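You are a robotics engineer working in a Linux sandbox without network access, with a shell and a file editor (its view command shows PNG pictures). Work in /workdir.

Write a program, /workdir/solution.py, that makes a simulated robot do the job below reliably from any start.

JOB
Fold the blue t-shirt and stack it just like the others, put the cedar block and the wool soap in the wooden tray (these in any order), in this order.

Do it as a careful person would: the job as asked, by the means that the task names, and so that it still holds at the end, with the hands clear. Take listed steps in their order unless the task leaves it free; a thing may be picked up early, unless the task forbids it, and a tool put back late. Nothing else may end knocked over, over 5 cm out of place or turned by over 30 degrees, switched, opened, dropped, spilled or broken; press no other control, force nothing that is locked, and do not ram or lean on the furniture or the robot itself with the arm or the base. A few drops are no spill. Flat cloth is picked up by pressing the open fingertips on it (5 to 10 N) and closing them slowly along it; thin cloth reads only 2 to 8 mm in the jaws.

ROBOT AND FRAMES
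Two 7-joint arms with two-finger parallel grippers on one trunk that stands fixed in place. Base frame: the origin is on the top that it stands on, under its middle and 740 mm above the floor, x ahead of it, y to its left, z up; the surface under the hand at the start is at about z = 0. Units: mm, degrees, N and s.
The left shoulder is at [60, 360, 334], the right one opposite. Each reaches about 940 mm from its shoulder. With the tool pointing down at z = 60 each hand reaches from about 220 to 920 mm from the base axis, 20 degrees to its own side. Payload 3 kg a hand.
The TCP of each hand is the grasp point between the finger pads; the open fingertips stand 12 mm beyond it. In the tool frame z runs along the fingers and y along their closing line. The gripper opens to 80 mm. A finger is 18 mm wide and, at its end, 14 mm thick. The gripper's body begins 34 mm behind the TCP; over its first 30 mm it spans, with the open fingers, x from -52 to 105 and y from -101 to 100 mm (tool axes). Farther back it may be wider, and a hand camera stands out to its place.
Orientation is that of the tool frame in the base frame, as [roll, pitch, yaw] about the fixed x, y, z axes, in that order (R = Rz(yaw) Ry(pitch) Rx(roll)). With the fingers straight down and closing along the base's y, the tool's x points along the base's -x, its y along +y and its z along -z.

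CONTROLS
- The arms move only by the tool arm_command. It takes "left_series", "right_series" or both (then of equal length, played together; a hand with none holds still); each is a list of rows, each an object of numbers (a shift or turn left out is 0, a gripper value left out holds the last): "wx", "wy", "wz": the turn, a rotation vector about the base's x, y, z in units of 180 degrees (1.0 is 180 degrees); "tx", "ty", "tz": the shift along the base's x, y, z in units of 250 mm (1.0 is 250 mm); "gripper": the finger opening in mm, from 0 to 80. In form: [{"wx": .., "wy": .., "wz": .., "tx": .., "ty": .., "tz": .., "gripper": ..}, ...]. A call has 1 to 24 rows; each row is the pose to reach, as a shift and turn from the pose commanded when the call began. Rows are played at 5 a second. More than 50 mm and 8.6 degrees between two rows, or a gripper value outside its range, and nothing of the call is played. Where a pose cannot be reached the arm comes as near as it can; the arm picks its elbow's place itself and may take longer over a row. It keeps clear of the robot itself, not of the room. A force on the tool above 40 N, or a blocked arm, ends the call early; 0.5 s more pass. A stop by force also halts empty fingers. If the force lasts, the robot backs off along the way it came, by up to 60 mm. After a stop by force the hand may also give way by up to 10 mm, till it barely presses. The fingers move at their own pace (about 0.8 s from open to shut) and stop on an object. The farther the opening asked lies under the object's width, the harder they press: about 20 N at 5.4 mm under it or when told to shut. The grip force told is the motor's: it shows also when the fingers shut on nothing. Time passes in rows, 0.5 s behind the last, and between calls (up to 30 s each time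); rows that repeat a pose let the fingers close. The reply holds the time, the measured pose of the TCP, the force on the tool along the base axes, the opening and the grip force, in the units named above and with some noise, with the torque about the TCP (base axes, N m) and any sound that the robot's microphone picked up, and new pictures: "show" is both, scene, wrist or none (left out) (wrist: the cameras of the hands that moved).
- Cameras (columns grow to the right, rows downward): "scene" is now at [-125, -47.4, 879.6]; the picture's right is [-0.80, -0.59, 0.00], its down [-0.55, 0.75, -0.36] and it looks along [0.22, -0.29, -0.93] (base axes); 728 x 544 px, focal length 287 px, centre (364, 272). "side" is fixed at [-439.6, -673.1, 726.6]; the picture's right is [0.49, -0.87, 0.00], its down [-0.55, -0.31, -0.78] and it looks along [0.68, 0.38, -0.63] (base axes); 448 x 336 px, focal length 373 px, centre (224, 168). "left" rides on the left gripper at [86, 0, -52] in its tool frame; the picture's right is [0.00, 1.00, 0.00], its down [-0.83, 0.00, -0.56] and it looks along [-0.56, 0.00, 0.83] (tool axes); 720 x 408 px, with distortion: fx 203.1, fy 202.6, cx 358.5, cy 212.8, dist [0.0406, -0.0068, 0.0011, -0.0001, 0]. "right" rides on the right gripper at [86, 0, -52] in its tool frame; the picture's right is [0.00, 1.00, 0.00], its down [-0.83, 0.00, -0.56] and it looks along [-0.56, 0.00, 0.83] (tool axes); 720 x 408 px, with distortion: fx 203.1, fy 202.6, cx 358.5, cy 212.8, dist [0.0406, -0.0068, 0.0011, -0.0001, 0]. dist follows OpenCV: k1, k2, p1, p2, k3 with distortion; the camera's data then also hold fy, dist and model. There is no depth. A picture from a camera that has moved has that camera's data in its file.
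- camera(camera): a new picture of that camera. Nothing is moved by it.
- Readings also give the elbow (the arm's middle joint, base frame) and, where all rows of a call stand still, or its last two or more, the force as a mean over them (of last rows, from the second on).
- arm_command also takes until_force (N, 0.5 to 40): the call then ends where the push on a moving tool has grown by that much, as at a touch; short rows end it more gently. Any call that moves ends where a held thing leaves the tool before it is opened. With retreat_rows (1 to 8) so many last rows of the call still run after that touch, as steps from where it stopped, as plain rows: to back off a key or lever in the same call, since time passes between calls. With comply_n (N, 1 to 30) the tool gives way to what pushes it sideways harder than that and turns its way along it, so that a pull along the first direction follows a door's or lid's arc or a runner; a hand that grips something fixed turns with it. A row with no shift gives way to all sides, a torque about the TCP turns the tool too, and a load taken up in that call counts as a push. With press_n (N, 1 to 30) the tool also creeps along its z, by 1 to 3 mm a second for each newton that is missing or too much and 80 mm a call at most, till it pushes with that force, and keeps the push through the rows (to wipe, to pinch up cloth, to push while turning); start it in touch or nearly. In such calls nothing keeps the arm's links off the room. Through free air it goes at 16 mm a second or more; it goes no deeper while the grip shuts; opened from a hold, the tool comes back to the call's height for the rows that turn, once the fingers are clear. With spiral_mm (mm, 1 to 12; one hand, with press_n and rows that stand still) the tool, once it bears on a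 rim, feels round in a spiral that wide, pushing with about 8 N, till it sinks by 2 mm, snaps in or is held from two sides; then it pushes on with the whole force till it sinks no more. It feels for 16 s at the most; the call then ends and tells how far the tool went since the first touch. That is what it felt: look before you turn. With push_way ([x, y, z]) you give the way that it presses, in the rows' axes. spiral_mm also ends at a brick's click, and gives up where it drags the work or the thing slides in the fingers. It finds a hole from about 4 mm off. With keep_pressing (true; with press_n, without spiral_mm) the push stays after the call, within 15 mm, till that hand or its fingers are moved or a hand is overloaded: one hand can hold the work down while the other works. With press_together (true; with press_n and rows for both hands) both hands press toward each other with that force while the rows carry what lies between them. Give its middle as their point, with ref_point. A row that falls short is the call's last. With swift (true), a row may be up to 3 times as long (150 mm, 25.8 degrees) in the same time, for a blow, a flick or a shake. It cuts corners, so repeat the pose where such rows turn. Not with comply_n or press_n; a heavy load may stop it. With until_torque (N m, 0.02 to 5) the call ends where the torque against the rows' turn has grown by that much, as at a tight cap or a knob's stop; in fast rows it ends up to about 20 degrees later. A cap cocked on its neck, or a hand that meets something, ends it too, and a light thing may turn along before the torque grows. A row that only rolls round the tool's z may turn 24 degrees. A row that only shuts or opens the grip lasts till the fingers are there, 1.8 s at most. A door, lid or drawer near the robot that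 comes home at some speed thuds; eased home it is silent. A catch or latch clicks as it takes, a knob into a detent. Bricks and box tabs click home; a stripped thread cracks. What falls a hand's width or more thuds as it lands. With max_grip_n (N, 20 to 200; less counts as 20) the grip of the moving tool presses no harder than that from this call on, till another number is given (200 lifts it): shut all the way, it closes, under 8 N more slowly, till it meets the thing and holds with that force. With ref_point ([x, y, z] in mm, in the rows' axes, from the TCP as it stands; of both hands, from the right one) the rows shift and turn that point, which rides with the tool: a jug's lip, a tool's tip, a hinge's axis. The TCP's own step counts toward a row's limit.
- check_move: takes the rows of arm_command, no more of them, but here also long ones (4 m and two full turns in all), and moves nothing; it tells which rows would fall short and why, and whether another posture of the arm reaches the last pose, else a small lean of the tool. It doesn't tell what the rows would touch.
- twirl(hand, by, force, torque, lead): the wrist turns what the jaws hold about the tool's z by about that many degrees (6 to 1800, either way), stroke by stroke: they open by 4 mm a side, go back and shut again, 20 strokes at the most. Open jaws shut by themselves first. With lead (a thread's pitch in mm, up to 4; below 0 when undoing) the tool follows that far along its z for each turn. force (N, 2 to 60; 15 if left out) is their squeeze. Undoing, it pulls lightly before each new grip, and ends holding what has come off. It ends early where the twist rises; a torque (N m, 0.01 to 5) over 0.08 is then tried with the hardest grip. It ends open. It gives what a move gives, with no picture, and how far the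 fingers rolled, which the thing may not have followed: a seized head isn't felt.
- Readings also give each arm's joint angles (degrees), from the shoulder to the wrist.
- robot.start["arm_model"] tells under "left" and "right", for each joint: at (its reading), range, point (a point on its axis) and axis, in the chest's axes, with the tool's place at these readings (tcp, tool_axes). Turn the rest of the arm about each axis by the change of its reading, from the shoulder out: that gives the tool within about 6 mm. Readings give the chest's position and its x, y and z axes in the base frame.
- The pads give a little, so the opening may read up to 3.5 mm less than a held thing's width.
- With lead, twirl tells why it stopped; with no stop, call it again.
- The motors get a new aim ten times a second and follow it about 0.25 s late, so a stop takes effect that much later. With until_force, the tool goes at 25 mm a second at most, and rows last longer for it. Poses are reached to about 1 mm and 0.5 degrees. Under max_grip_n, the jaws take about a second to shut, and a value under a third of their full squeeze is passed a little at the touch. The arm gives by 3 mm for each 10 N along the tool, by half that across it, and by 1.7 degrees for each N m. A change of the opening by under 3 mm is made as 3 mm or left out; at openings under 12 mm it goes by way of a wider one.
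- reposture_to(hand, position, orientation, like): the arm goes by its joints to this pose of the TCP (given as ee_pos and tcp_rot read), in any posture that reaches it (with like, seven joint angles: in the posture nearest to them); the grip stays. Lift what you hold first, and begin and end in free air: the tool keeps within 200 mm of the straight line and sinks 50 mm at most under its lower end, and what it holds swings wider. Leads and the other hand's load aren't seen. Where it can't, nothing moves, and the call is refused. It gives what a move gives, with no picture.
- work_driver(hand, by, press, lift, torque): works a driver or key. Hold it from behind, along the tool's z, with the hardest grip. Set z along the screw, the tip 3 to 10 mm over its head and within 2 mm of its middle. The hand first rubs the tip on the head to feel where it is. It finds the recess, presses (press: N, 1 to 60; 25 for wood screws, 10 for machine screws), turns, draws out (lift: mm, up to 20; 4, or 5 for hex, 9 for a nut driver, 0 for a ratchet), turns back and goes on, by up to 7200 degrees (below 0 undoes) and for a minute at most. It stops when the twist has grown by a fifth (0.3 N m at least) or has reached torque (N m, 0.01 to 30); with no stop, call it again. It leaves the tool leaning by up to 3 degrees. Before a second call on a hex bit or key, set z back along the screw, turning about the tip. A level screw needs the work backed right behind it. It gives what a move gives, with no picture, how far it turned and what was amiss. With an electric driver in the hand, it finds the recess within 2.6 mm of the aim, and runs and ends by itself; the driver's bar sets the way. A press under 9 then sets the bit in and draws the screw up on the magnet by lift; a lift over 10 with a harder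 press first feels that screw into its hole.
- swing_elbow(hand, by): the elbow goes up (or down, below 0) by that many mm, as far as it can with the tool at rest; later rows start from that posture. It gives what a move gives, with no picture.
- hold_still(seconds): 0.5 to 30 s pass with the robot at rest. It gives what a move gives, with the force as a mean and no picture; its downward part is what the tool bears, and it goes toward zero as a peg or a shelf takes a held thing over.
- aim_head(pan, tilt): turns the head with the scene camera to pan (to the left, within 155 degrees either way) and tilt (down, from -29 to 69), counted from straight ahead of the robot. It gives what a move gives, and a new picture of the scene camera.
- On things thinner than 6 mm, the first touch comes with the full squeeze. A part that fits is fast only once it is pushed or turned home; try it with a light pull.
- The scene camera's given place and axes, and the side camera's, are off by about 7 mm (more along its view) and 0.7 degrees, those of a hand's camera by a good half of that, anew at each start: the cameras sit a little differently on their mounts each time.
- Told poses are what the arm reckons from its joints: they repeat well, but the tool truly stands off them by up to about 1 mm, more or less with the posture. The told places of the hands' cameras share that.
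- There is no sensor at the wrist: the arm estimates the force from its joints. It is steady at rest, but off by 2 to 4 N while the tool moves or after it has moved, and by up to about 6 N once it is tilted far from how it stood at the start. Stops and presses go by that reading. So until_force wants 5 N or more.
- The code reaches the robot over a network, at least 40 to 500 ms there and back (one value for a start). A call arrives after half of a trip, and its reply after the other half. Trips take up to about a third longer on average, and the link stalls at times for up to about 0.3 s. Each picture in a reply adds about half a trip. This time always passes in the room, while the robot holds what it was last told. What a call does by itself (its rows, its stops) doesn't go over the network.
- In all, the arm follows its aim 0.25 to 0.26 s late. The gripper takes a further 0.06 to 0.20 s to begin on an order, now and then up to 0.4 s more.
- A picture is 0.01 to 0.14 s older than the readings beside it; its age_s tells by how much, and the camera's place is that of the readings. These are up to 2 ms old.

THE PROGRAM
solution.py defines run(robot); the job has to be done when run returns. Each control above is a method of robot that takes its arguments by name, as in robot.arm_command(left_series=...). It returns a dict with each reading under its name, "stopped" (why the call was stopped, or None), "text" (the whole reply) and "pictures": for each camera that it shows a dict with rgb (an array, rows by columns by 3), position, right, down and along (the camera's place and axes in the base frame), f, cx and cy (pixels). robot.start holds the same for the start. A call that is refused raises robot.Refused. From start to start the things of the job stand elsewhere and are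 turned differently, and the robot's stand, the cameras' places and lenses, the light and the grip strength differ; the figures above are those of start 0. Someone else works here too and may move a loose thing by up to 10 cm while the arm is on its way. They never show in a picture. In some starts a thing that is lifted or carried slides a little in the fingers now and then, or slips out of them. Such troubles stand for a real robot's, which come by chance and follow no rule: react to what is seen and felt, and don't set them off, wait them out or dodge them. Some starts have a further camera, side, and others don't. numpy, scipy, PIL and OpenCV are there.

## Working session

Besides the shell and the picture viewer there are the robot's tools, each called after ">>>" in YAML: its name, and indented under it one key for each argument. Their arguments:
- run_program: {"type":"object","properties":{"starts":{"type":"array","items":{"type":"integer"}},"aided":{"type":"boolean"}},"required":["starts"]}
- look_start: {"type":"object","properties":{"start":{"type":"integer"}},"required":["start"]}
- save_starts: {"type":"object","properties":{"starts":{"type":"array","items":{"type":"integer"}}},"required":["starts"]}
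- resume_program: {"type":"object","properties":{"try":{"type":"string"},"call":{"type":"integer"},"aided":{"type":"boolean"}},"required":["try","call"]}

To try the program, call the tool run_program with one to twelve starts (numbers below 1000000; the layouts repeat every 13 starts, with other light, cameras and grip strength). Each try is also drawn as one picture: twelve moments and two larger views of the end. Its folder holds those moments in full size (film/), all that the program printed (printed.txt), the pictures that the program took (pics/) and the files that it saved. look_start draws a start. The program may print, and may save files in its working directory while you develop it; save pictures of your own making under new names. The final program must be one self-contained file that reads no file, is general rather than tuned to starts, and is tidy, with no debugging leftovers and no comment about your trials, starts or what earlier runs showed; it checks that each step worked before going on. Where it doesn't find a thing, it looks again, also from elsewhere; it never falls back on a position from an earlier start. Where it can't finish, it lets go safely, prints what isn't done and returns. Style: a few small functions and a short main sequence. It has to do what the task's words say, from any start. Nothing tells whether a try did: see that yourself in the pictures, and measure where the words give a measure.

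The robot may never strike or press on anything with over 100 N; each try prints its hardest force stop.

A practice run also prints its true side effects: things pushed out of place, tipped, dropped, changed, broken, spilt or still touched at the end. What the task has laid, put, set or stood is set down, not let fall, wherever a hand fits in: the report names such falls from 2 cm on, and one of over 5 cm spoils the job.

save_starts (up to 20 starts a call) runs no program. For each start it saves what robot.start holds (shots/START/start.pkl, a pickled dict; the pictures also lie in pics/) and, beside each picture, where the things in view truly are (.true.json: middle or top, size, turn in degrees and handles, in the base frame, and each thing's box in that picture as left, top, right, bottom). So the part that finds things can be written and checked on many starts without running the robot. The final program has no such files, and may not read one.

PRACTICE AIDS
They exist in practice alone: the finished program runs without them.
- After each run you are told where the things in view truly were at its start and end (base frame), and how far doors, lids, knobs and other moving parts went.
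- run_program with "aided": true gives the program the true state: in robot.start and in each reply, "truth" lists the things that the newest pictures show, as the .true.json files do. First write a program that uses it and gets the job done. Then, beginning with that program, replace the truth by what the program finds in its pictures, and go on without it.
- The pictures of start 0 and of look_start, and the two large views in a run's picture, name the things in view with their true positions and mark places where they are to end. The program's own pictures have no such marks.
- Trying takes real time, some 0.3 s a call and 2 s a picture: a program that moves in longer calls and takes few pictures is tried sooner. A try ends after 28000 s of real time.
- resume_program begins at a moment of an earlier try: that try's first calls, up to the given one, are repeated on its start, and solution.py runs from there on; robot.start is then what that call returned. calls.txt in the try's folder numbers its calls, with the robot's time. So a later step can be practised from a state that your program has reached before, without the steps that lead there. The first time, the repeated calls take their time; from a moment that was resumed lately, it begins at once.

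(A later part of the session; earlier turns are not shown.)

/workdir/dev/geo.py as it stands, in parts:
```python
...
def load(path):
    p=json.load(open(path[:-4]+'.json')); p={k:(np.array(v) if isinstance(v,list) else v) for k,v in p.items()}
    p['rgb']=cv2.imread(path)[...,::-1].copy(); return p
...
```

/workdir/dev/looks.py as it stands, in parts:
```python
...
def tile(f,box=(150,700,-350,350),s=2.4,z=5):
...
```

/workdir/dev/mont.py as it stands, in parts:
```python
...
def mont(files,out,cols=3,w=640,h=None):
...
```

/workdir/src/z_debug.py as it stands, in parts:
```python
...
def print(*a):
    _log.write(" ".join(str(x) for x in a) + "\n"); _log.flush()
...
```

```bash
cd /workdir && cat src/d_tray.py src/e_things.py src/f_main.py src/x_all.py src/x_sleeve.py src/z_debug.py; cat dev/build.sh dev/ed.py dev/errs.sh dev/looks.py
```

```text
# ---------------------------------------------------------------- the tray and the pile

TRAY_INSIDE = np.array([258, 288])
TRAY_RIM, TRAY_FLOOR, PILE_TOP = 22, 6, 48
TRAY_Y_MIN = -635                   # nearest that the tray's middle may be to the side wall for a hand to fit in


def see_tray(arms, near):
    """Finds the tray by the cloth in it and by its rim; gives its frame and the picture."""
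    for shift in ((60, 0), (160, 60), (160, 260), (300, 60)):
        place = np.minimum(np.add(near, shift), (500, 0))
        picture = arms.look("right", [*place, 330], -26)
        view = View(picture, PILE_TOP, around(near, 320))
        outline = view.patch(view.with_print(view.is_cloth()), 20000)
        if outline is None:
            continue
        view = View(picture, TRAY_RIM, around(outline.mean(axis=0), 265))
        lines = view.dark_lines()
        score, tray = max((view.match(lines, TRAY_INSIDE * scale, 5, 5, range(-15, 16))
                           for scale in np.arange(0.94, 1.04, 0.015)), key=lambda pair: pair[0])
        if score > 0.06:
            return tray, picture
    raise Trouble("the tray is not in sight")


def extent(picture, frame, z, kind):
    """The least and the greatest coordinates, in the frame, of the cloth of this kind there."""
    view = View(picture, z, around(frame.centre, 220), 1.5)
    outline = view.patch(view.with_print(kind(view)), 15000)
    if outline is None:
        raise Trouble("no shirt lies in the tray")
    return np.percentile(frame.local(outline), (1.5, 98.5), axis=0)


def slide_tray(arms, tray, way, lean=0):
    """Takes the tray by its wall beside the pile and slides its middle along the way."""
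    hold = tray.world((TRAY_INSIDE[0] / 2 + 3, -99))
    arms.go({"right": [([*hold, 200], down(tray.yaw - 90, lean), 36), ([*hold, 55],)]})
    arms.go({"right": [([*hold, TRAY_RIM + 2],)]}, step=12, until_force=10)
    arms.grip(["right"], 0)
    if not 1 < arms.width("right") < 10:
        raise Trouble("the fingers missed the tray's wall")
    arms.go({"right": [([*(hold - tray.centre + stop), TRAY_RIM + 2],) for stop in way]}, step=14)
    arms.grip(["right"], 26)
    arms.go({"right": [([*arms.at("right")[:2], 200],)]})


def lay_on_pile(arms, span, edge):
    """Lowers the hanging shirt, collar first; `edge` is the middle of the pile's near edge."""
    stages = [abreast(edge.world((u, 0)), span, PILE_TOP + z, edge.yaw, roll)
              for u, z, roll in ((235, 280, 0), (235, 280, 0), (235, 280, 0), (225, 225, 0), (165, 190, 0), (85, 120, 8), (40, 65, 12), (20, 30, 12))]
    arms.go(together(*stages[:3]), step=25)
    check_hold(arms)
    arms.go(together(*stages[3:]), step=15)
    let_go(arms, dict.fromkeys(HANDS, -edge.axes[0]), opening=34)


def stack(arms, packet, edge):
    """Lifts the folded shirt by its fold and lays it chest up on the pile."""
    frame, span = packet.frame, 140
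    scoop(arms, {hand: (place[:2], turn, frame.axes[0])
                 for hand, (place, turn) in abreast(frame.world((-30, 0)), span, 0, frame.yaw).items()}, 18, 44)
    arms.go(together(*(abreast(frame.world((u, 0)), span, z, frame.yaw)
                       for u, z in ((-35, 70), (-80, 150), (-140, 230), (-140, PILE_TOP + 280)))), step=25)
    lay_on_pile(arms, span, edge)
    arms.park("left", "right")


def stack_in_tray(arms, packet):
    """Slides the tray to where both hands reach it, stacks the shirt and slides the tray back."""
    home, _ = see_tray(arms, (150, -620))
    lane = min(home.centre[1], TRAY_Y_MIN - 10)
    way = [(home.centre[0] + 15, lane), (320, lane), (340, -450), (488, packet.shirt.outline[:, 1].min() - 190)]
    slide_tray(arms, home, way)
    tray, picture = see_tray(arms, way[-1])
    low, high = extent(picture, tray, PILE_TOP - 8, View.is_cloth)
    middle = (low + high) / 2
    arms.park("right")
    stack(arms, packet, Frame(tray.world(middle - (FOLDED[0] / 2, 0)), tray.yaw))
    tray, picture = see_tray(arms, tray.centre)
    print(low, high, extent(picture, tray, PILE_TOP + 12, View.is_blue))
    end = (home.centre[0], max(home.centre[1], TRAY_Y_MIN))
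    slide_tray(arms, tray, [way[2], (320, TRAY_Y_MIN - 5), (end[0] + 15, TRAY_Y_MIN - 5), end], -7)
    return end


# ---------------------------------------------------------------- the block and the soap

THINGS = {"cedar block": (np.array([50, 30]), View.is_cedar), "wool soap": (np.array([56, 36]), View.is_label)}
THING_TOP, THING_HOLD = 20, 18
ASIDE = {"cedar block": (590, -600), "wool soap": (590, -700)}


def things_in(picture, near, floor=0):
    view = View(picture, floor + THING_TOP - 2, around(near, 230), 1.5)
    found = {name: view.match(kind(view), size, 20, 8, np.arange(0, 180, 5)) for name, (size, kind) in THINGS.items()}
    return {name: frame for name, (score, frame) in found.items() if score > 0.55}


def see_things(arms, name, near):
    """Finds the named thing, then looks at it from close above; gives all that this look shows."""
    for place in (near, (400, -480), (550, -650), (400, -300), (330, -680)):
        found = things_in(arms.look("right", [*place, 260], -14), place)
        if name in found:
            place = found[name].centre
            found = things_in(arms.look("right", [*place, 130], -14), place)
            if name in found:
                return found
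    raise Trouble("the %s is not in sight" % name)


def pick(arms, name, near):
    """Takes the thing by its ends, or by its sides where the other one is in the way."""
    for _ in range(3):
        found = see_things(arms, name, near)
        thing, size = found.pop(name), THINGS[name][0]
        tips = thing.world([(size[0] / 2 + 18, 0), (-size[0] / 2 - 18, 0)])
        axis = int(any((np.abs(frame.local(tips)) < THINGS[other][0] / 2 + 14).all(axis=1).any()
                       for other, frame in found.items()))
        lean = np.interp(length(thing.centre - BASES["right"]), (200, 320), (-30, -7))
        turn = down(nearest_turn(thing.yaw + 90 - 90 * axis, -20), lean)
        near, opening = thing.centre, min(size[axis] + 26, 80)
        arms.go({"right": [([*near, 90], turn, opening), ([*near, 50],)]})
        if arms.move({"right": [([*near, THING_HOLD],)]}, step=12, until_force=10):
            arms.grip(["right"], 0)
            if abs(arms.width("right") - size[axis] + 1) < 6:
                return lean
        arms.grip(["right"], opening)
        arms.go({"right": [([*near, 130],)]})
    raise Trouble("the %s could not be taken" % name)


def carry(arms, way, turn, floor, rise):
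    """Carries the held thing low along the way and sets it down; tells whether it stayed in the hand."""
    width, z = arms.width("right"), THING_HOLD + rise
    kept = arms.move({"right": [([*arms.at("right")[:2], z],), *(([*stop, z], turn) for stop in way)]}, step=25)
    kept &= arms.width("right") > width - 5
    if kept:
        arms.move({"right": [([*way[-1], floor + THING_HOLD],)]}, step=10, until_force=7)
    arms.grip(["right"], min(width + 16, 80))
    arms.go({"right": [([*arms.at("right")[:2], 130],)]})
    return kept


def set_aside(arms):
    """Clears the tray's way."""
    for name, place in ASIDE.items():
        near = (380, -470)
        for _ in range(3):
            lean = pick(arms, name, near)
            if carry(arms, [place], down(0, lean), 0, 30):
                break
            near = arms.at("right")[:2]
        else:
            raise Trouble("the %s could not be moved" % name)


def put_in_tray(arms, name, tray, along):
    """Sets the thing down beside the pile."""
    near = ASIDE[name]
    for _ in range(3):
        lean = pick(arms, name, near)
        way = [tray.world((u, -100)) for u in (260, along)]
        if carry(arms, way, down(tray.yaw - 90, lean), TRAY_FLOOR, TRAY_RIM + 8):
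            return
        near = arms.at("right")[:2]
    raise Trouble("the %s is not in the tray" % name)


# ---------------------------------------------------------------- the job

def run(robot):
    arms = Arms(robot)
    arms.park("right", "left")
    packet = fold(arms)
    set_aside(arms)
    tray, _ = see_tray(arms, stack_in_tray(arms, packet))
    put_in_tray(arms, "cedar block", tray, -35)
    put_in_tray(arms, "wool soap", tray, 60)
    see_tray(arms, tray.centre)
    arms.park("right")

TRACED = "see_shirt Layout_ pinch scoop pull_taut drag_out spread fold_fit free_tip loosen open_out stretch_sleeves fold_side fold_in_half fold see_tray extent slide_tray stack things_in pick carry"

TRACED = "pinch scoop drag_out trail spread fold_fit loosen draw_sleeve fold_side fold_in_half"
def run(robot):
    arms = Arms(robot)
    arms.park("right", "left")
    shirt = open_out(arms)
    for k in range(3):
        for hand in HANDS:
            try:
                draw_sleeve(arms, Layout(shirt), hand)
            except Trouble:
                arms.clear()
            shirt = see_shirt(arms)
        flat = Layout(shirt)
        if k == 2: break
        hem = [spot_near(shirt, flat.frame.world((0, 160 * s)), (1, s)) for s in (1, -1)]
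        STEP[0] = (49, 15)[k]
        spread(arms, hem, length(hem[0] - hem[1]) + 28, 435)
        shirt = see_shirt(arms)
    for hand in HANDS:
        fold_side(arms, shirt, flat, hand)
        shirt = see_shirt(arms)
    fold_in_half(arms, Layout(shirt, (40, 360)))
    Layout(see_shirt(arms, (430, 0, 300), 12), (30, 170))


# ---- development only
import pickle as _pickle, traceback as _tb, time as _time
_log = open("log.txt", "w")
_print = print
def print(*a):
    _log.write(" ".join(str(x) for x in a) + "\n"); _log.flush()
np.set_printoptions(precision=1, suppress=True, legacy="1.25", linewidth=200)
def _i(v): return np.round(v).astype(int).tolist()
_S = dict(call=0, look=0, pts=[], depth=0)
def _fmt(v):
    if isinstance(v, (Arms, View)): return ""
    if isinstance(v, np.ndarray): return str(_i(v)) if v.size <= 6 else "arr"
    if isinstance(v, (float, np.floating)): return "%.3g" % v if abs(v) < 100 else "%.0f" % v
    if isinstance(v, (tuple, list)): return "(" + ",".join(_fmt(x) for x in v[:8]) + ")"
    if isinstance(v, dict): return "pic" if "rgb" in v else "{" + ",".join("%s:%s" % (k, _fmt(x)) for k, x in v.items()) + "}"
    if isinstance(v, Rotation): return "R"
    if hasattr(v, "__dict__") and not callable(v):
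        return type(v).__name__ + "<" + " ".join("%s=%s" % (k, _fmt(x)) for k, x in v.__dict__.items() if _fmt(x) not in ("", "arr")) + ">"
    return getattr(v, "__name__", str(v))
class _Proxy:
    def __init__(s, robot): s._r = robot; s.start = robot.start; s.Refused = robot.Refused
    def __getattr__(s, name):
        f = getattr(s._r, name)
        def call(**kw):
            _S["call"] += 1
            try: r = f(**kw)
            except Exception as e:
                print("    #%d %s REFUSED %s" % (_S["call"], name, str(e)[:200])); raise
            if name == "camera":
                t = r.get("truth")
                if isinstance(t, dict): t = t.get("things", t)
                _S["look"] += 1
                _pickle.dump(dict(pic=r["pictures"][kw["camera"]], truth=t, time=r.get("time"), notes=dict(pts=_S["pts"])), open("look%02d.pkl" % _S["look"], "wb"))
                _S["pts"] = []
                print("LOOK", _S["look"], "#%d" % _S["call"], [(_i(x["own_corners"]), _i(x["neck"]), x["top_z"]) for x in t or [] if "blue" in x["name"]])
            elif "left_ee_pos" in r:
                hands = [h for h in HANDS if h + "_series" in kw or kw.get("hand") == h]
                print("    #%d %.0f" % (_S["call"], r["time"]), "" if name == "arm_command" else name, "STOP(%s)" % r["stopped"][:110] if r.get("stopped") else "",
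                      *["%s %s w%.1f f%s" % (h[0], _i(r[h + "_ee_pos"]), r[h + "_grip_width"], _i(r[h + "_ft_force"])) for h in hands])
            return r
        return call
_play = Arms.play
def _dplay(self, paths, **options):
    ok = _play(self, paths, **options)
    if not ok and not ("until_force" in options and self.reading["stopped"]):
        print("    SHORT want", [_i(p[-1][0]) for p in paths.values()], [_i(self.reading[h + "_joint angles"]) for h in paths])
    return ok
Arms.play = _dplay
def _trace(f):
    def g(*a, **k):
        if f.__name__ in ("pinch", "scoop"): _S["pts"] += [np.array(v[0][:2]) for v in a[1].values()]
        print(">", f.__name__, *[_fmt(x) for x in a], _fmt(k) if k else "")
        t = _time.process_time()
        try: r = f(*a, **k)
        except Trouble as e:
            print("< TROUBLE", f.__name__, e); raise
        if r is not None: print("<", f.__name__, _fmt(r))
        return r
    g.__name__ = f.__name__
    return g
for _n in TRACED.split():
    if _n in globals(): globals()[_n] = _trace(globals()[_n])
_run = run
def run(robot):
    try: _run(_Proxy(robot))
    except Exception: print(_tb.format_exc())
_li = Layout.__init__
def _dli(self, *a, **k):
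    _li(self, *a, **k)
    print("  layout", _fmt(self.frame), "len %.0f" % self.length, "widths", _i(self.widths[::3]), "print", self.shirt.print_area, "sleeves", _i(self.sleeve(1)), _i(self.sleeve(-1)))
Layout.__init__ = _dli
#!/bin/bash
cd /workdir && cat src/[a-w]_*.py src/$1.py src/z_debug.py > solution.py && python3 -m py_compile solution.py
def sub(f,a,b):
    s=open(f).read(); assert s.count(a)==1,(f,a,s.count(a)); open(f,'w').write(s.replace(a,b))
def cut(f,a,b,new=''):
    s=open(f).read(); i=s.index(a); j=s.index(b,i) if b else len(s); open(f,'w').write(s[:i]+new+s[j:])
A,B,C,D,E,F=['/workdir/src/'+n+'.py' for n in 'a_core b_unfold c_fold d_tray e_things f_main'.split()]
#!/bin/bash
for d in /workdir/runs/$1*; do echo == ${d##*start}; grep -B${2:-1} -E "TROUBLE|STOP|SHORT|Error|REFUSED" $d/log.txt | grep -v "^--" | grep -v "changed by as much" | grep -v "^> pull_taut" | cut -c1-230; done
"""looks.py glob-of-run-dirs first last [cell] [cols]: montage of rectified looks with truth"""
import sys,glob,pickle,os; sys.path.insert(0,'/workdir/dev')
from geo import *; from mont import mont
def tile(f,box=(150,700,-350,350),s=2.4,z=5):
    d=pickle.load(open(f,'rb')); x0,x1,y0,y1=box
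    im=top(d['pic'],x0,x1,y0,y1,s,z)[...,::-1].copy()
    px=lambda p:(int((y1-p[1])/s),int((x1-p[0])/s))
    for t in d['truth'] or []:
        if 'blue' in t['name']:
            for i,c in enumerate(t['own_corners']): cv2.circle(im,px(c),2,(0,255,255) if i<2 else (0,0,255),-1)
            cv2.circle(im,px(t['neck']),2,(0,255,0),-1)
    g=f[:-6]+'%02d.pkl'%(int(f[-6:-4])+1)
    if os.path.exists(g):
        for p in pickle.load(open(g,'rb'))['notes'].get('pts',[]): cv2.drawMarker(im,px(p),(255,255,0),cv2.MARKER_CROSS,8,1)
    cv2.putText(im,f.split('/')[-2].split('start')[1]+'/'+f[-6:-4],(2,12),0,0.45,(0,0,0),1)
    return im
if __name__=='__main__':
    dirs=[d for g in sys.argv[1].split(',') for d in sorted(glob.glob('/workdir/runs/'+g))]; a,b=int(sys.argv[2]),int(sys.argv[3]); s=float(sys.argv[4]) if len(sys.argv)>4 else 2.6
    ims=[]; n=b-a+1
    cols=int(sys.argv[5]) if len(sys.argv)>5 else None
    for d in dirs:
        for k in range(a,b+1):
            f=d+'/look%02d.pkl'%k
            if os.path.exists(f): ims.append(tile(f,s=s))
            elif not cols: ims.append(np.zeros((10,10,3),np.uint8))
    h,w=max(i.shape[0] for i in ims),max(i.shape[1] for i in ims)
    mont(ims,'/workdir/pics/t.png',cols or n*max(1,1600//(n*w)),w,h)
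```

```bash
cd /workdir && dev/errs.sh 019; python3 dev/looks.py '019*' 7 18 3.6 12; ls pics/t.png; python3 -c "
from PIL import Image; print(Image.open('/workdir/pics/t.png').size)"
```

```text
== 52
== 53
    #89 198   r [318, -252, 56] w16.8 f[-1, -1, 0]
    SHORT want [[317, -251, 87]] [[-10, 4, 23, 174, -34, 3, 48]]
    #90 199   r [318, -251, 58] w16.8 f[-1, -1, 0]
    SHORT want [[373, -228, 160]] [[-13, 4, 26, 174, -29, 3, 44]]
    #98 221   l [400, 129, 484] w3.8 f[-1, -1, 0] r [400, -128, 485] w2.9 f[-1, 1, 0]
    #125 275   r [283, -188, 59] w16.6 f[0, 0, 0]
    SHORT want [[283, -188, 87]] [[-1, 4, 29, 174, -27, 3, 66]]
    #126 276   r [283, -188, 59] w16.6 f[0, 0, -1]
    SHORT want [[330, -153, 160]] [[0, 4, 29, 174, -27, 3, 66]]
    #151 339   l [312, 246, 56] w16.8 f[1, -2, -3]
    SHORT want [[312, 246, 87]] [[-11, 5, 24, 174, -40, 3, 55]]
    #152 340   l [312, 246, 56] w16.8 f[1, -2, -3]
    SHORT want [[370, 220, 160]] [[-11, 5, 23, 174, -40, 3, 55]]
== 54
    #78 181   l [313, 255, 55] w16.7 f[0, -2, 0]
    SHORT want [[313, 255, 87]] [[-13, 4, 23, 174, -40, 3, 52]]
    #79 181   l [313, 255, 55] w16.7 f[-1, -2, 0]
    SHORT want [[374, 230, 160]] [[-13, 4, 23, 174, -40, 2, 52]]
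    #162 354   r [294, -209, 57] w17.1 f[-1, -1, -1]
    SHORT want [[294, -209, 87]] [[-4, 4, 28, 174, -30, 3, 62]]
    #163 355   r [294, -209, 57] w17.1 f[-1, 0, -1]
    SHORT want [[346, -176, 160]] [[-4, 4, 27, 174, -30, 3, 62]]
== 55
    #162 451   r [276, -183, 57] w16.3 f[2, 1, -2]
    SHORT want [[276, -184, 87]] [[2, 4, 26, 174, -35, 3, 74]]
    #163 452   r [276, -183, 57] w16.3 f[1, 0, -2]
    SHORT want [[323, -145, 160]] [[1, 4, 28, 174, -32, 3, 72]]
    #200 558   l [241, 141, 67] w26.2 f[1, 1, -1] r [208, 7, 73] w28.1 f[0, 2, -1]
    SHORT want [[241, 141, 108], [208, 7, 108]] [[32, 1, 28, 174, 44, 3, -88], [40, 11, 23, 158, -19, 9, 5]]
== 56
    #59 145   l [400, 139, 379] w4.2 f[2, -2, -1] r [400, -139, 379] w5.4 f[1, -1, 0]
    #73 178   l [401, 188, 380] w6.3 f[0, -1, -1] r [400, -188, 380] w4.8 f[0, -1, 1]
    #189 442   r [303, -209, 61] w18.0 f[2, -2, 0]
    SHORT want [[303, -209, 87]] [[-10, 3, 34, 174, -23, 4, 55]]
    #190 443   r [303, -209, 61] w18.0 f[2, -2, 0]
    SHORT want [[349, -181, 160]] [[-10, 3, 34, 174, -23, 4, 55]]
    #226 523   r [312, -216, 65] w16.8 f[1, 0, 0]
    SHORT want [[312, -216, 87]] [[-13, 2, 38, 174, -16, 5, 48]]
    #227 524   r [314, -216, 68] w16.8 f[1, -2, 0]
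    SHORT want [[355, -192, 160]] [[-22, 1, 49, 174, -10, 5, 44]]
== 57
    #78 196   l [304, 241, 54] w16.6 f[1, -1, -1]
    SHORT want [[304, 240, 87]] [[-6, 4, 19, 174, -41, 3, 57]]
    #79 197   l [305, 240, 55] w16.6 f[0, -1, 0]
    SHORT want [[366, 211, 160]] [[-7, 4, 21, 174, -39, 3, 55]]
    #162 385   r [310, -214, 64] w16.8 f[2, -1, -2]
    SHORT want [[310, -213, 87]] [[-6, 2, 33, 174, -10, 5, 43]]
pics/t.png
(2340, 918)
```

View /workdir/pics/t.png

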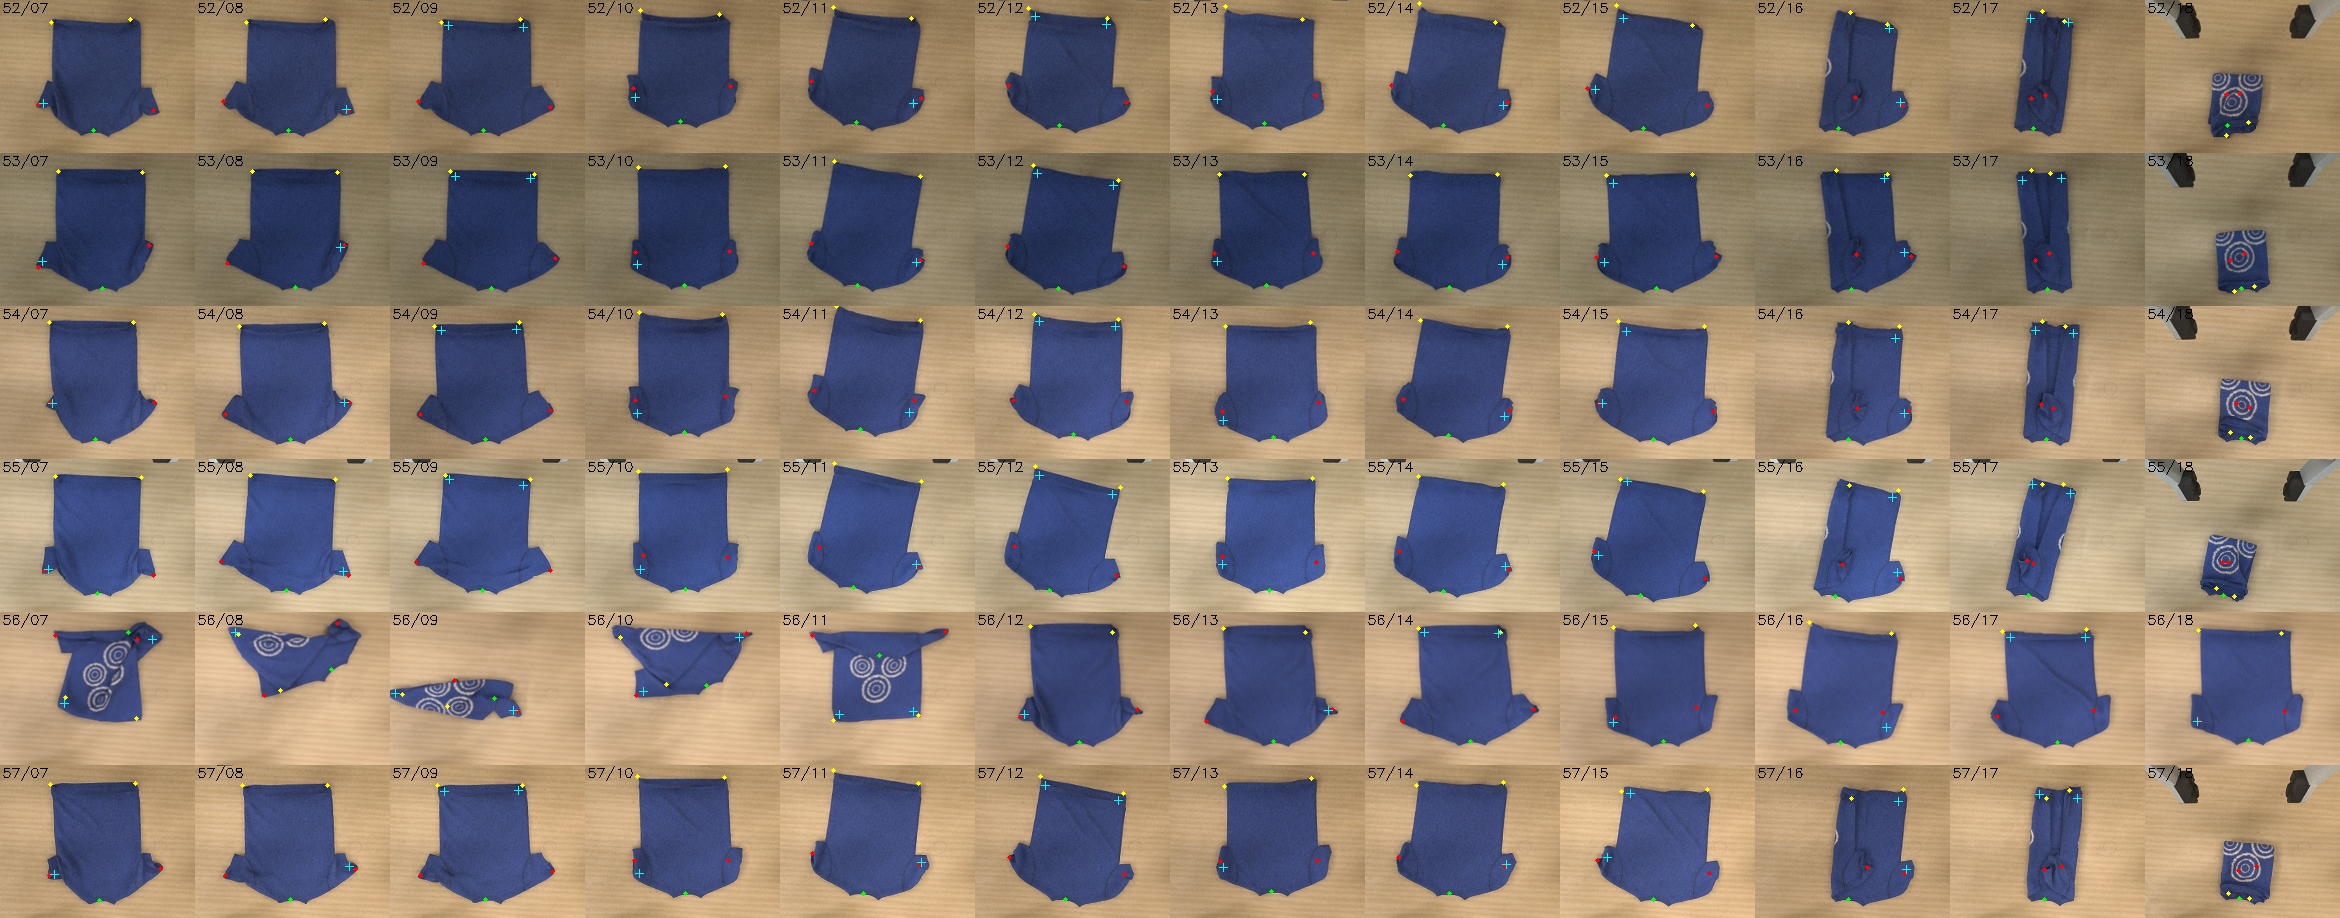

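```bash
cd /workdir && cat > dev/big.py <<'EOF'
"""big.py cell cols box(x0,x1,y0,y1) z run:look ... : montage of chosen looks"""
import sys,glob; sys.path.insert(0,'/workdir/dev')
from looks import *
s=float(sys.argv[1]); cols=int(sys.argv[2]); box=tuple(map(int,sys.argv[3].split(','))); z=float(sys.argv[4])
ims=[]
for a in sys.argv[5:]:
    g,ks=a.split(':')
    for d in sorted(glob.glob('/workdir/runs/'+g)):
        fs=sorted(glob.glob(d+'/look*.pkl'))
        for k in ks.split(','):
            k=int(k); f=fs[k] if k<0 else d+'/look%02d.pkl'%k
            if os.path.exists(f): ims.append(tile(f,box,s,z))
h,w=ims[0].shape[:2]
mont(ims,'/workdir/pics/t.png',cols,w,h)
EOF
python3 dev/big.py 1.3 3 170,680,-290,290 5 '019*53:7,9' '019*54:7,9' '019*55:9' '019*57:9'; grep -h layout runs/019*5[2-57]/log.txt | awk 'NR<=14' | cut -c1-200
```

```text
  layout Frame<centre=[605, 0] yaw=8.03 axes=[[1, 0], [0, 1]]> len 276 widths [436, 410, 378, 342, 306, 314] print 188.0 sleeves [-259, 176] [-139, -180]
  layout Frame<centre=[613, -28] yaw=-8.9 axes=[[1, 0], [0, 1]]> len 318 widths [449, 371, 313, 313, 311, 311] print 10340.0 sleeves [-273, 139] [-286, -167]
  layout Frame<centre=[618, 3] yaw=-0.464 axes=[[1, 0], [0, 1]]> len 404 widths [310, 310, 312, 312, 312, 312] print 0.0 sleeves [-300, 211] [-318, -223]
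  layout Frame<centre=[618, 3] yaw=-0.464 axes=[[1, 0], [0, 1]]> len 404 widths [310, 310, 312, 312, 312, 312] print 0.0 sleeves [-300, 211] [-318, -223]
  layout Frame<centre=[618, 3] yaw=-0.787 axes=[[1, 0], [0, 1]]> len 403 widths [310, 310, 312, 314, 314, 314] print 0.0 sleeves [-291, 241] [-317, -225]
  layout Frame<centre=[618, 3] yaw=-0.762 axes=[[1, 0], [0, 1]]> len 401 widths [310, 310, 312, 312, 314, 314] print 0.0 sleeves [-291, 241] [-299, -245]
  layout Frame<centre=[635, -8] yaw=-1.32 axes=[[1, 0], [0, 1]]> len 388 widths [316, 316, 318, 318, 320, 320] print 0.0 sleeves [-299, 193] [-292, -187]
  layout Frame<centre=[642, -2] yaw=-10.4 axes=[[1, 0], [0, 1]]> len 404 widths [313, 315, 316, 317, 319, 321] print 0.0 sleeves [-321, 194] [-296, -207]
  layout Frame<centre=[642, -3] yaw=-6.15 axes=[[1, 0], [0, 1]]> len 411 widths [312, 314, 315, 316, 318, 320] print 0.0 sleeves [-301, 204] [-296, -234]
  layout Frame<centre=[644, -6] yaw=-1.6 axes=[[1, 0], [0, 1]]> len 407 widths [316, 316, 316, 316, 316, 318] print 0.0 sleeves [-314, 199] [-329, -201]
  layout Frame<centre=[644, -1] yaw=-9.54 axes=[[1, 0], [0, 1]]> len 416 widths [314, 314, 315, 316, 317, 320] print 0.0 sleeves [-324, 204] [-302, -220]
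  layout Frame<centre=[638, -10] yaw=-7.66 axes=[[1, 0], [0, 1]]> len 419 widths [310, 312, 313, 315, 318, 318] print 0.0 sleeves [-307, 215] [-312, -228]
  layout Frame<centre=[652, -12] yaw=-5.83 axes=[[1, 0], [0, 1]]> len 436 widths [161, 162, 165, 168, 169, 154, 155, 166, 167, 167, 167] print 0.0 sleeves [-417, 86] [-417, -74]
  layout Frame<centre=[430, 13] yaw=-6.88 axes=[[1, 0], [0, 1]]> len 225 widths [170, 171, 171, 170, 169] print 5252.0 sleeves [-178, 87] [-178, -79]
```

View /workdir/pics/t.png

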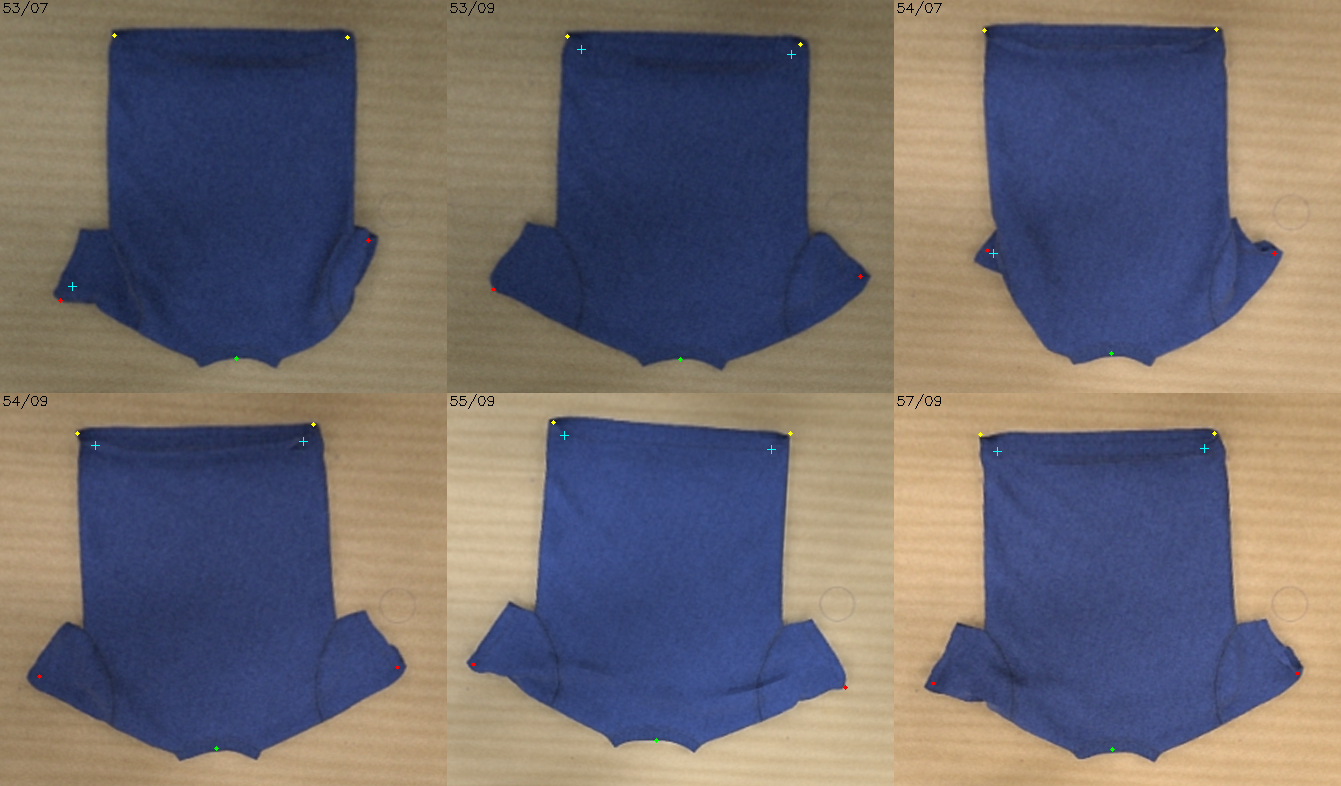

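```bash
cd /workdir && ls runs | sed 's/_start.*//' | sort | uniq -c | tr '\n' ' '; grep -l "> extent" runs/*/log.txt | head; python3 dev/big.py 0.8 3 170,500,-160,160 12 '019*:-1'; cat start0/pics/000_scene.true.json 2>/dev/null | head -50; ls start0/pics shots | head -30
```

```text
      1 002       1 003       1 004       2 005       3 006       3 007       4 008       1 009       1 010       1 011       1 012       1 013      12 014       6 015       8 016       6 017       6 018       6 019 runs/017_start41/log.txt
runs/018_start46/log.txt
runs/018_start47/log.txt
runs/018_start48/log.txt
shots:
0
1
10
11
12
13
14
15
16
17
18
19
2
3
4
5
6
7
8
9

start0/pics:
000_left.json
000_left.png
000_right.json
000_right.png
000_scene.json
000_scene.png
000_side.json
```

View /workdir/pics/t.png

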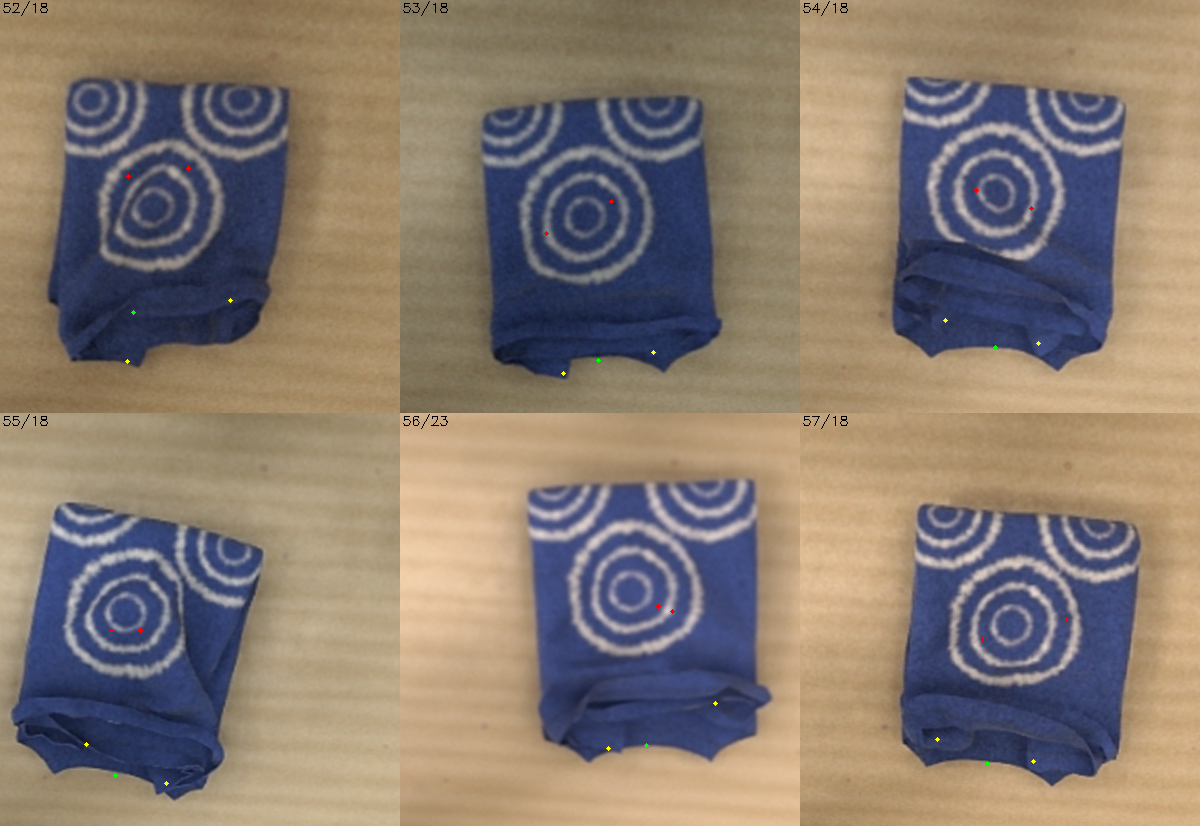

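```bash
cd /workdir && cat dev/kin.py; python3 - <<'EOF'
import pickle,glob
for f in sorted(glob.glob('runs/018_start47/look*.pkl'))[-2:]:
    d=pickle.load(open(f,'rb'))
    for t in d['truth']:
        if 'shirt' in t['name']: print(f[-10:],t)
EOF
grep -n "LOOK\|> extent" runs/018_start47/log.txt | tail -8 | cut -c1-150
```

```text
import pickle, numpy as np
from scipy.spatial.transform import Rotation as Rot
S=pickle.load(open('/workdir/shots/0/start.pkl','rb'))
M=S['arm_model']; CH=np.array([0,0,334.])
def rodr(a,t):
    K=np.array([[0,-a[2],a[1]],[a[2],0,-a[0]],[-a[1],a[0],0]])
    return np.eye(3)+np.sin(t)*K+(1-np.cos(t))*K@K
def fk(h,q):
    m=M[h]; R=np.eye(3); t=np.zeros(3); pts=[]; axs=[]
    for i in range(7):
        a=np.array(m['axis'][i]); a=a/np.linalg.norm(a); p=np.array(m['point'][i])
        pts.append(R@p+t+CH); axs.append(R@a)
        Ri=rodr(a,np.radians(q[i]-m['at'][i]))
        t=R@(p-Ri@p)+t; R=R@Ri
    return R@np.array(m['tcp'])+t+CH, R@np.array(m['tool_axes']).T, np.array(pts), np.array(axs)
def ik(h,p,R,q0,iters=100,ns=0.02):
    rng=np.array(M[h]['range']); q=np.array(q0,float); Rm=R.as_matrix(); mid=rng.mean(1); half=(rng[:,1]-rng[:,0])/2
    for k in range(iters):
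        P,Rc,pts,axs=fk(h,q)
        e=np.r_[(p-P)/300,Rot.from_matrix(Rm@Rc.T).as_rotvec()]
        J=np.vstack([np.cross(axs,P-pts).T/300,axs.T])
        w=np.ones(7)
        for _ in range(3):
            Jw=J*w
            Ji=Jw.T@np.linalg.inv(Jw@Jw.T+1e-4*np.eye(6))
            g=-((q-mid)/half)**5*ns*5; g[2]-=ns*np.radians(q[2])
            if k>iters-15: g*=0
            dq=np.degrees(Ji@e+(np.eye(7)-Ji@Jw)@(g*w))
            blk=((q>=rng[:,1]-1e-6)&(dq>0))|((q<=rng[:,0]+1e-6)&(dq<0))
            if not (blk&(w>0)).any(): break
            w[blk]=0
        dq*=min(1,10/max(1e-9,np.abs(dq).max()))
        q=np.clip(q+dq,rng[:,0],rng[:,1])
        if np.abs(dq).max()<0.01: break
    P,Rc,pts,axs=fk(h,q)
    return q,np.linalg.norm(p-P),np.degrees(Rot.from_matrix(Rm@Rc.T).magnitude()),pts
def down(yaw=0.0, tilt=0.0):
    return (Rot.from_euler("z", yaw, degrees=True) * Rot.from_euler("y", 180 - tilt, degrees=True))
HOME={'left':[16.6,-36.2,-17.6,148.8,-11.3,66.6,6.8],'right':[-27.6,-44.1,-0.9,152.9,-0.7,71.3,-28.1]}
def follow(h,ways,q=None,verbose=True):
    q=np.array(HOME[h] if q is None else q,float)
    P,Rc,_,_=fk(h,q); R0=Rot.from_matrix(Rc)
    for p,R in ways:
        p=np.array(p,float); rv=(R*R0.inv()).as_rotvec()
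        n=int(max(1,np.linalg.norm(p-P)/40,np.degrees(np.linalg.norm(rv))/10)); worst=0
        for i in range(1,n+1):
            q,e,a,pts=ik(h,P+(p-P)*i/n,Rot.from_rotvec(rv*i/n)*R0,q,iters=30); worst=max(worst,e)
        if verbose: print(h,p,'err %.1f %.1f worst %.1f'%(e,a,worst),np.round(q).astype(int),'elbow',np.round(pts[3]),'wrist',np.round(pts[4]))
        P,R0=p,R
    return q
look18.pkl {'name': 'blue tie-dyed t-shirt', 'centre': [371.0, -48.0, 17.0], 'corners': [[238.0, -23.0, 2.0], [255.0, -119.0, 16.0], [471.0, -114.0, 19.0], [443.0, 40.0, 17.0]], 'top_z': 58.0, 'own_corners': [[258.0, -18.0, 49.0], [304.0, -118.0, 36.0], [380.0, -42.0, 27.0], [365.0, -82.0, 16.0]], 'lies_open': 0.24, 'neck': [252.0, -77.0, 2.0]}
look18.pkl {'name': 'folded teal t-shirt', 'centre': [122.0, -588.0, 37.0], 'size': [189.0, 229.0, 21.0], 'yaw': -93.0, 'tilt': 0, 'foot_top_z': [27.0, 48.0]}
look18.pkl {'name': 'folded purple t-shirt', 'centre': [129.0, -590.0, 16.0], 'size': [189.0, 229.0, 21.0], 'yaw': -94.0, 'tilt': 0, 'foot_top_z': [4.0, 28.0]}
look19.pkl {'name': 'blue tie-dyed t-shirt', 'centre': [371.0, -48.0, 17.0], 'corners': [[238.0, -23.0, 2.0], [255.0, -119.0, 16.0], [471.0, -114.0, 19.0], [443.0, 40.0, 17.0]], 'top_z': 58.0, 'own_corners': [[258.0, -18.0, 49.0], [304.0, -118.0, 36.0], [380.0, -42.0, 27.0], [365.0, -82.0, 16.0]], 'lies_open': 0.24, 'neck': [252.0, -77.0, 2.0]}
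look19.pkl {'name': 'folded teal t-shirt', 'centre': [485.0, -310.0, 37.0], 'size': [189.0, 229.0, 21.0], 'yaw': -93.0, 'tilt': 0, 'foot_top_z': [27.0, 48.0]}
look19.pkl {'name': 'folded purple t-shirt', 'centre': [492.0, -312.0, 16.0], 'size': [189.0, 229.0, 21.0], 'yaw': -94.0, 'tilt': 0, 'foot_top_z': [4.0, 28.0]}
212:LOOK 13 #131 [([[258, -18, 49], [304, -118, 36], [380, -42, 27], [365, -82, 16]], [252, -77, 2], 58.0)]
227:LOOK 14 #139 [([[258, -18, 49], [304, -118, 36], [380, -42, 27], [365, -82, 16]], [252, -77, 2], 58.0)]
231:LOOK 15 #141 [([[258, -18, 49], [304, -118, 36], [380, -42, 27], [365, -82, 16]], [252, -77, 2], 58.0)]
246:LOOK 16 #150 [([[258, -18, 49], [304, -118, 36], [380, -42, 27], [365, -82, 16]], [252, -77, 2], 58.0)]
250:LOOK 17 #152 [([[258, -18, 49], [304, -118, 36], [380, -42, 27], [365, -82, 16]], [252, -77, 2], 58.0)]
265:LOOK 18 #161 [([[258, -18, 49], [304, -118, 36], [380, -42, 27], [365, -82, 16]], [252, -77, 2], 58.0)]
277:LOOK 19 #170 [([[258, -18, 49], [304, -118, 36], [380, -42, 27], [365, -82, 16]], [252, -77, 2], 58.0)]
279:> extent pic Frame<centre=[479, -339] yaw=-3 axes=[[1, 0], [0, 1]]> 40 is_cloth 
```

```bash
cd /workdir && python3 dev/big.py 0.7 2 310,660,-510,-160 46 '018*47:19' '018*4[68]:-1' '017*41:-1'
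```

```text
(no output)
```

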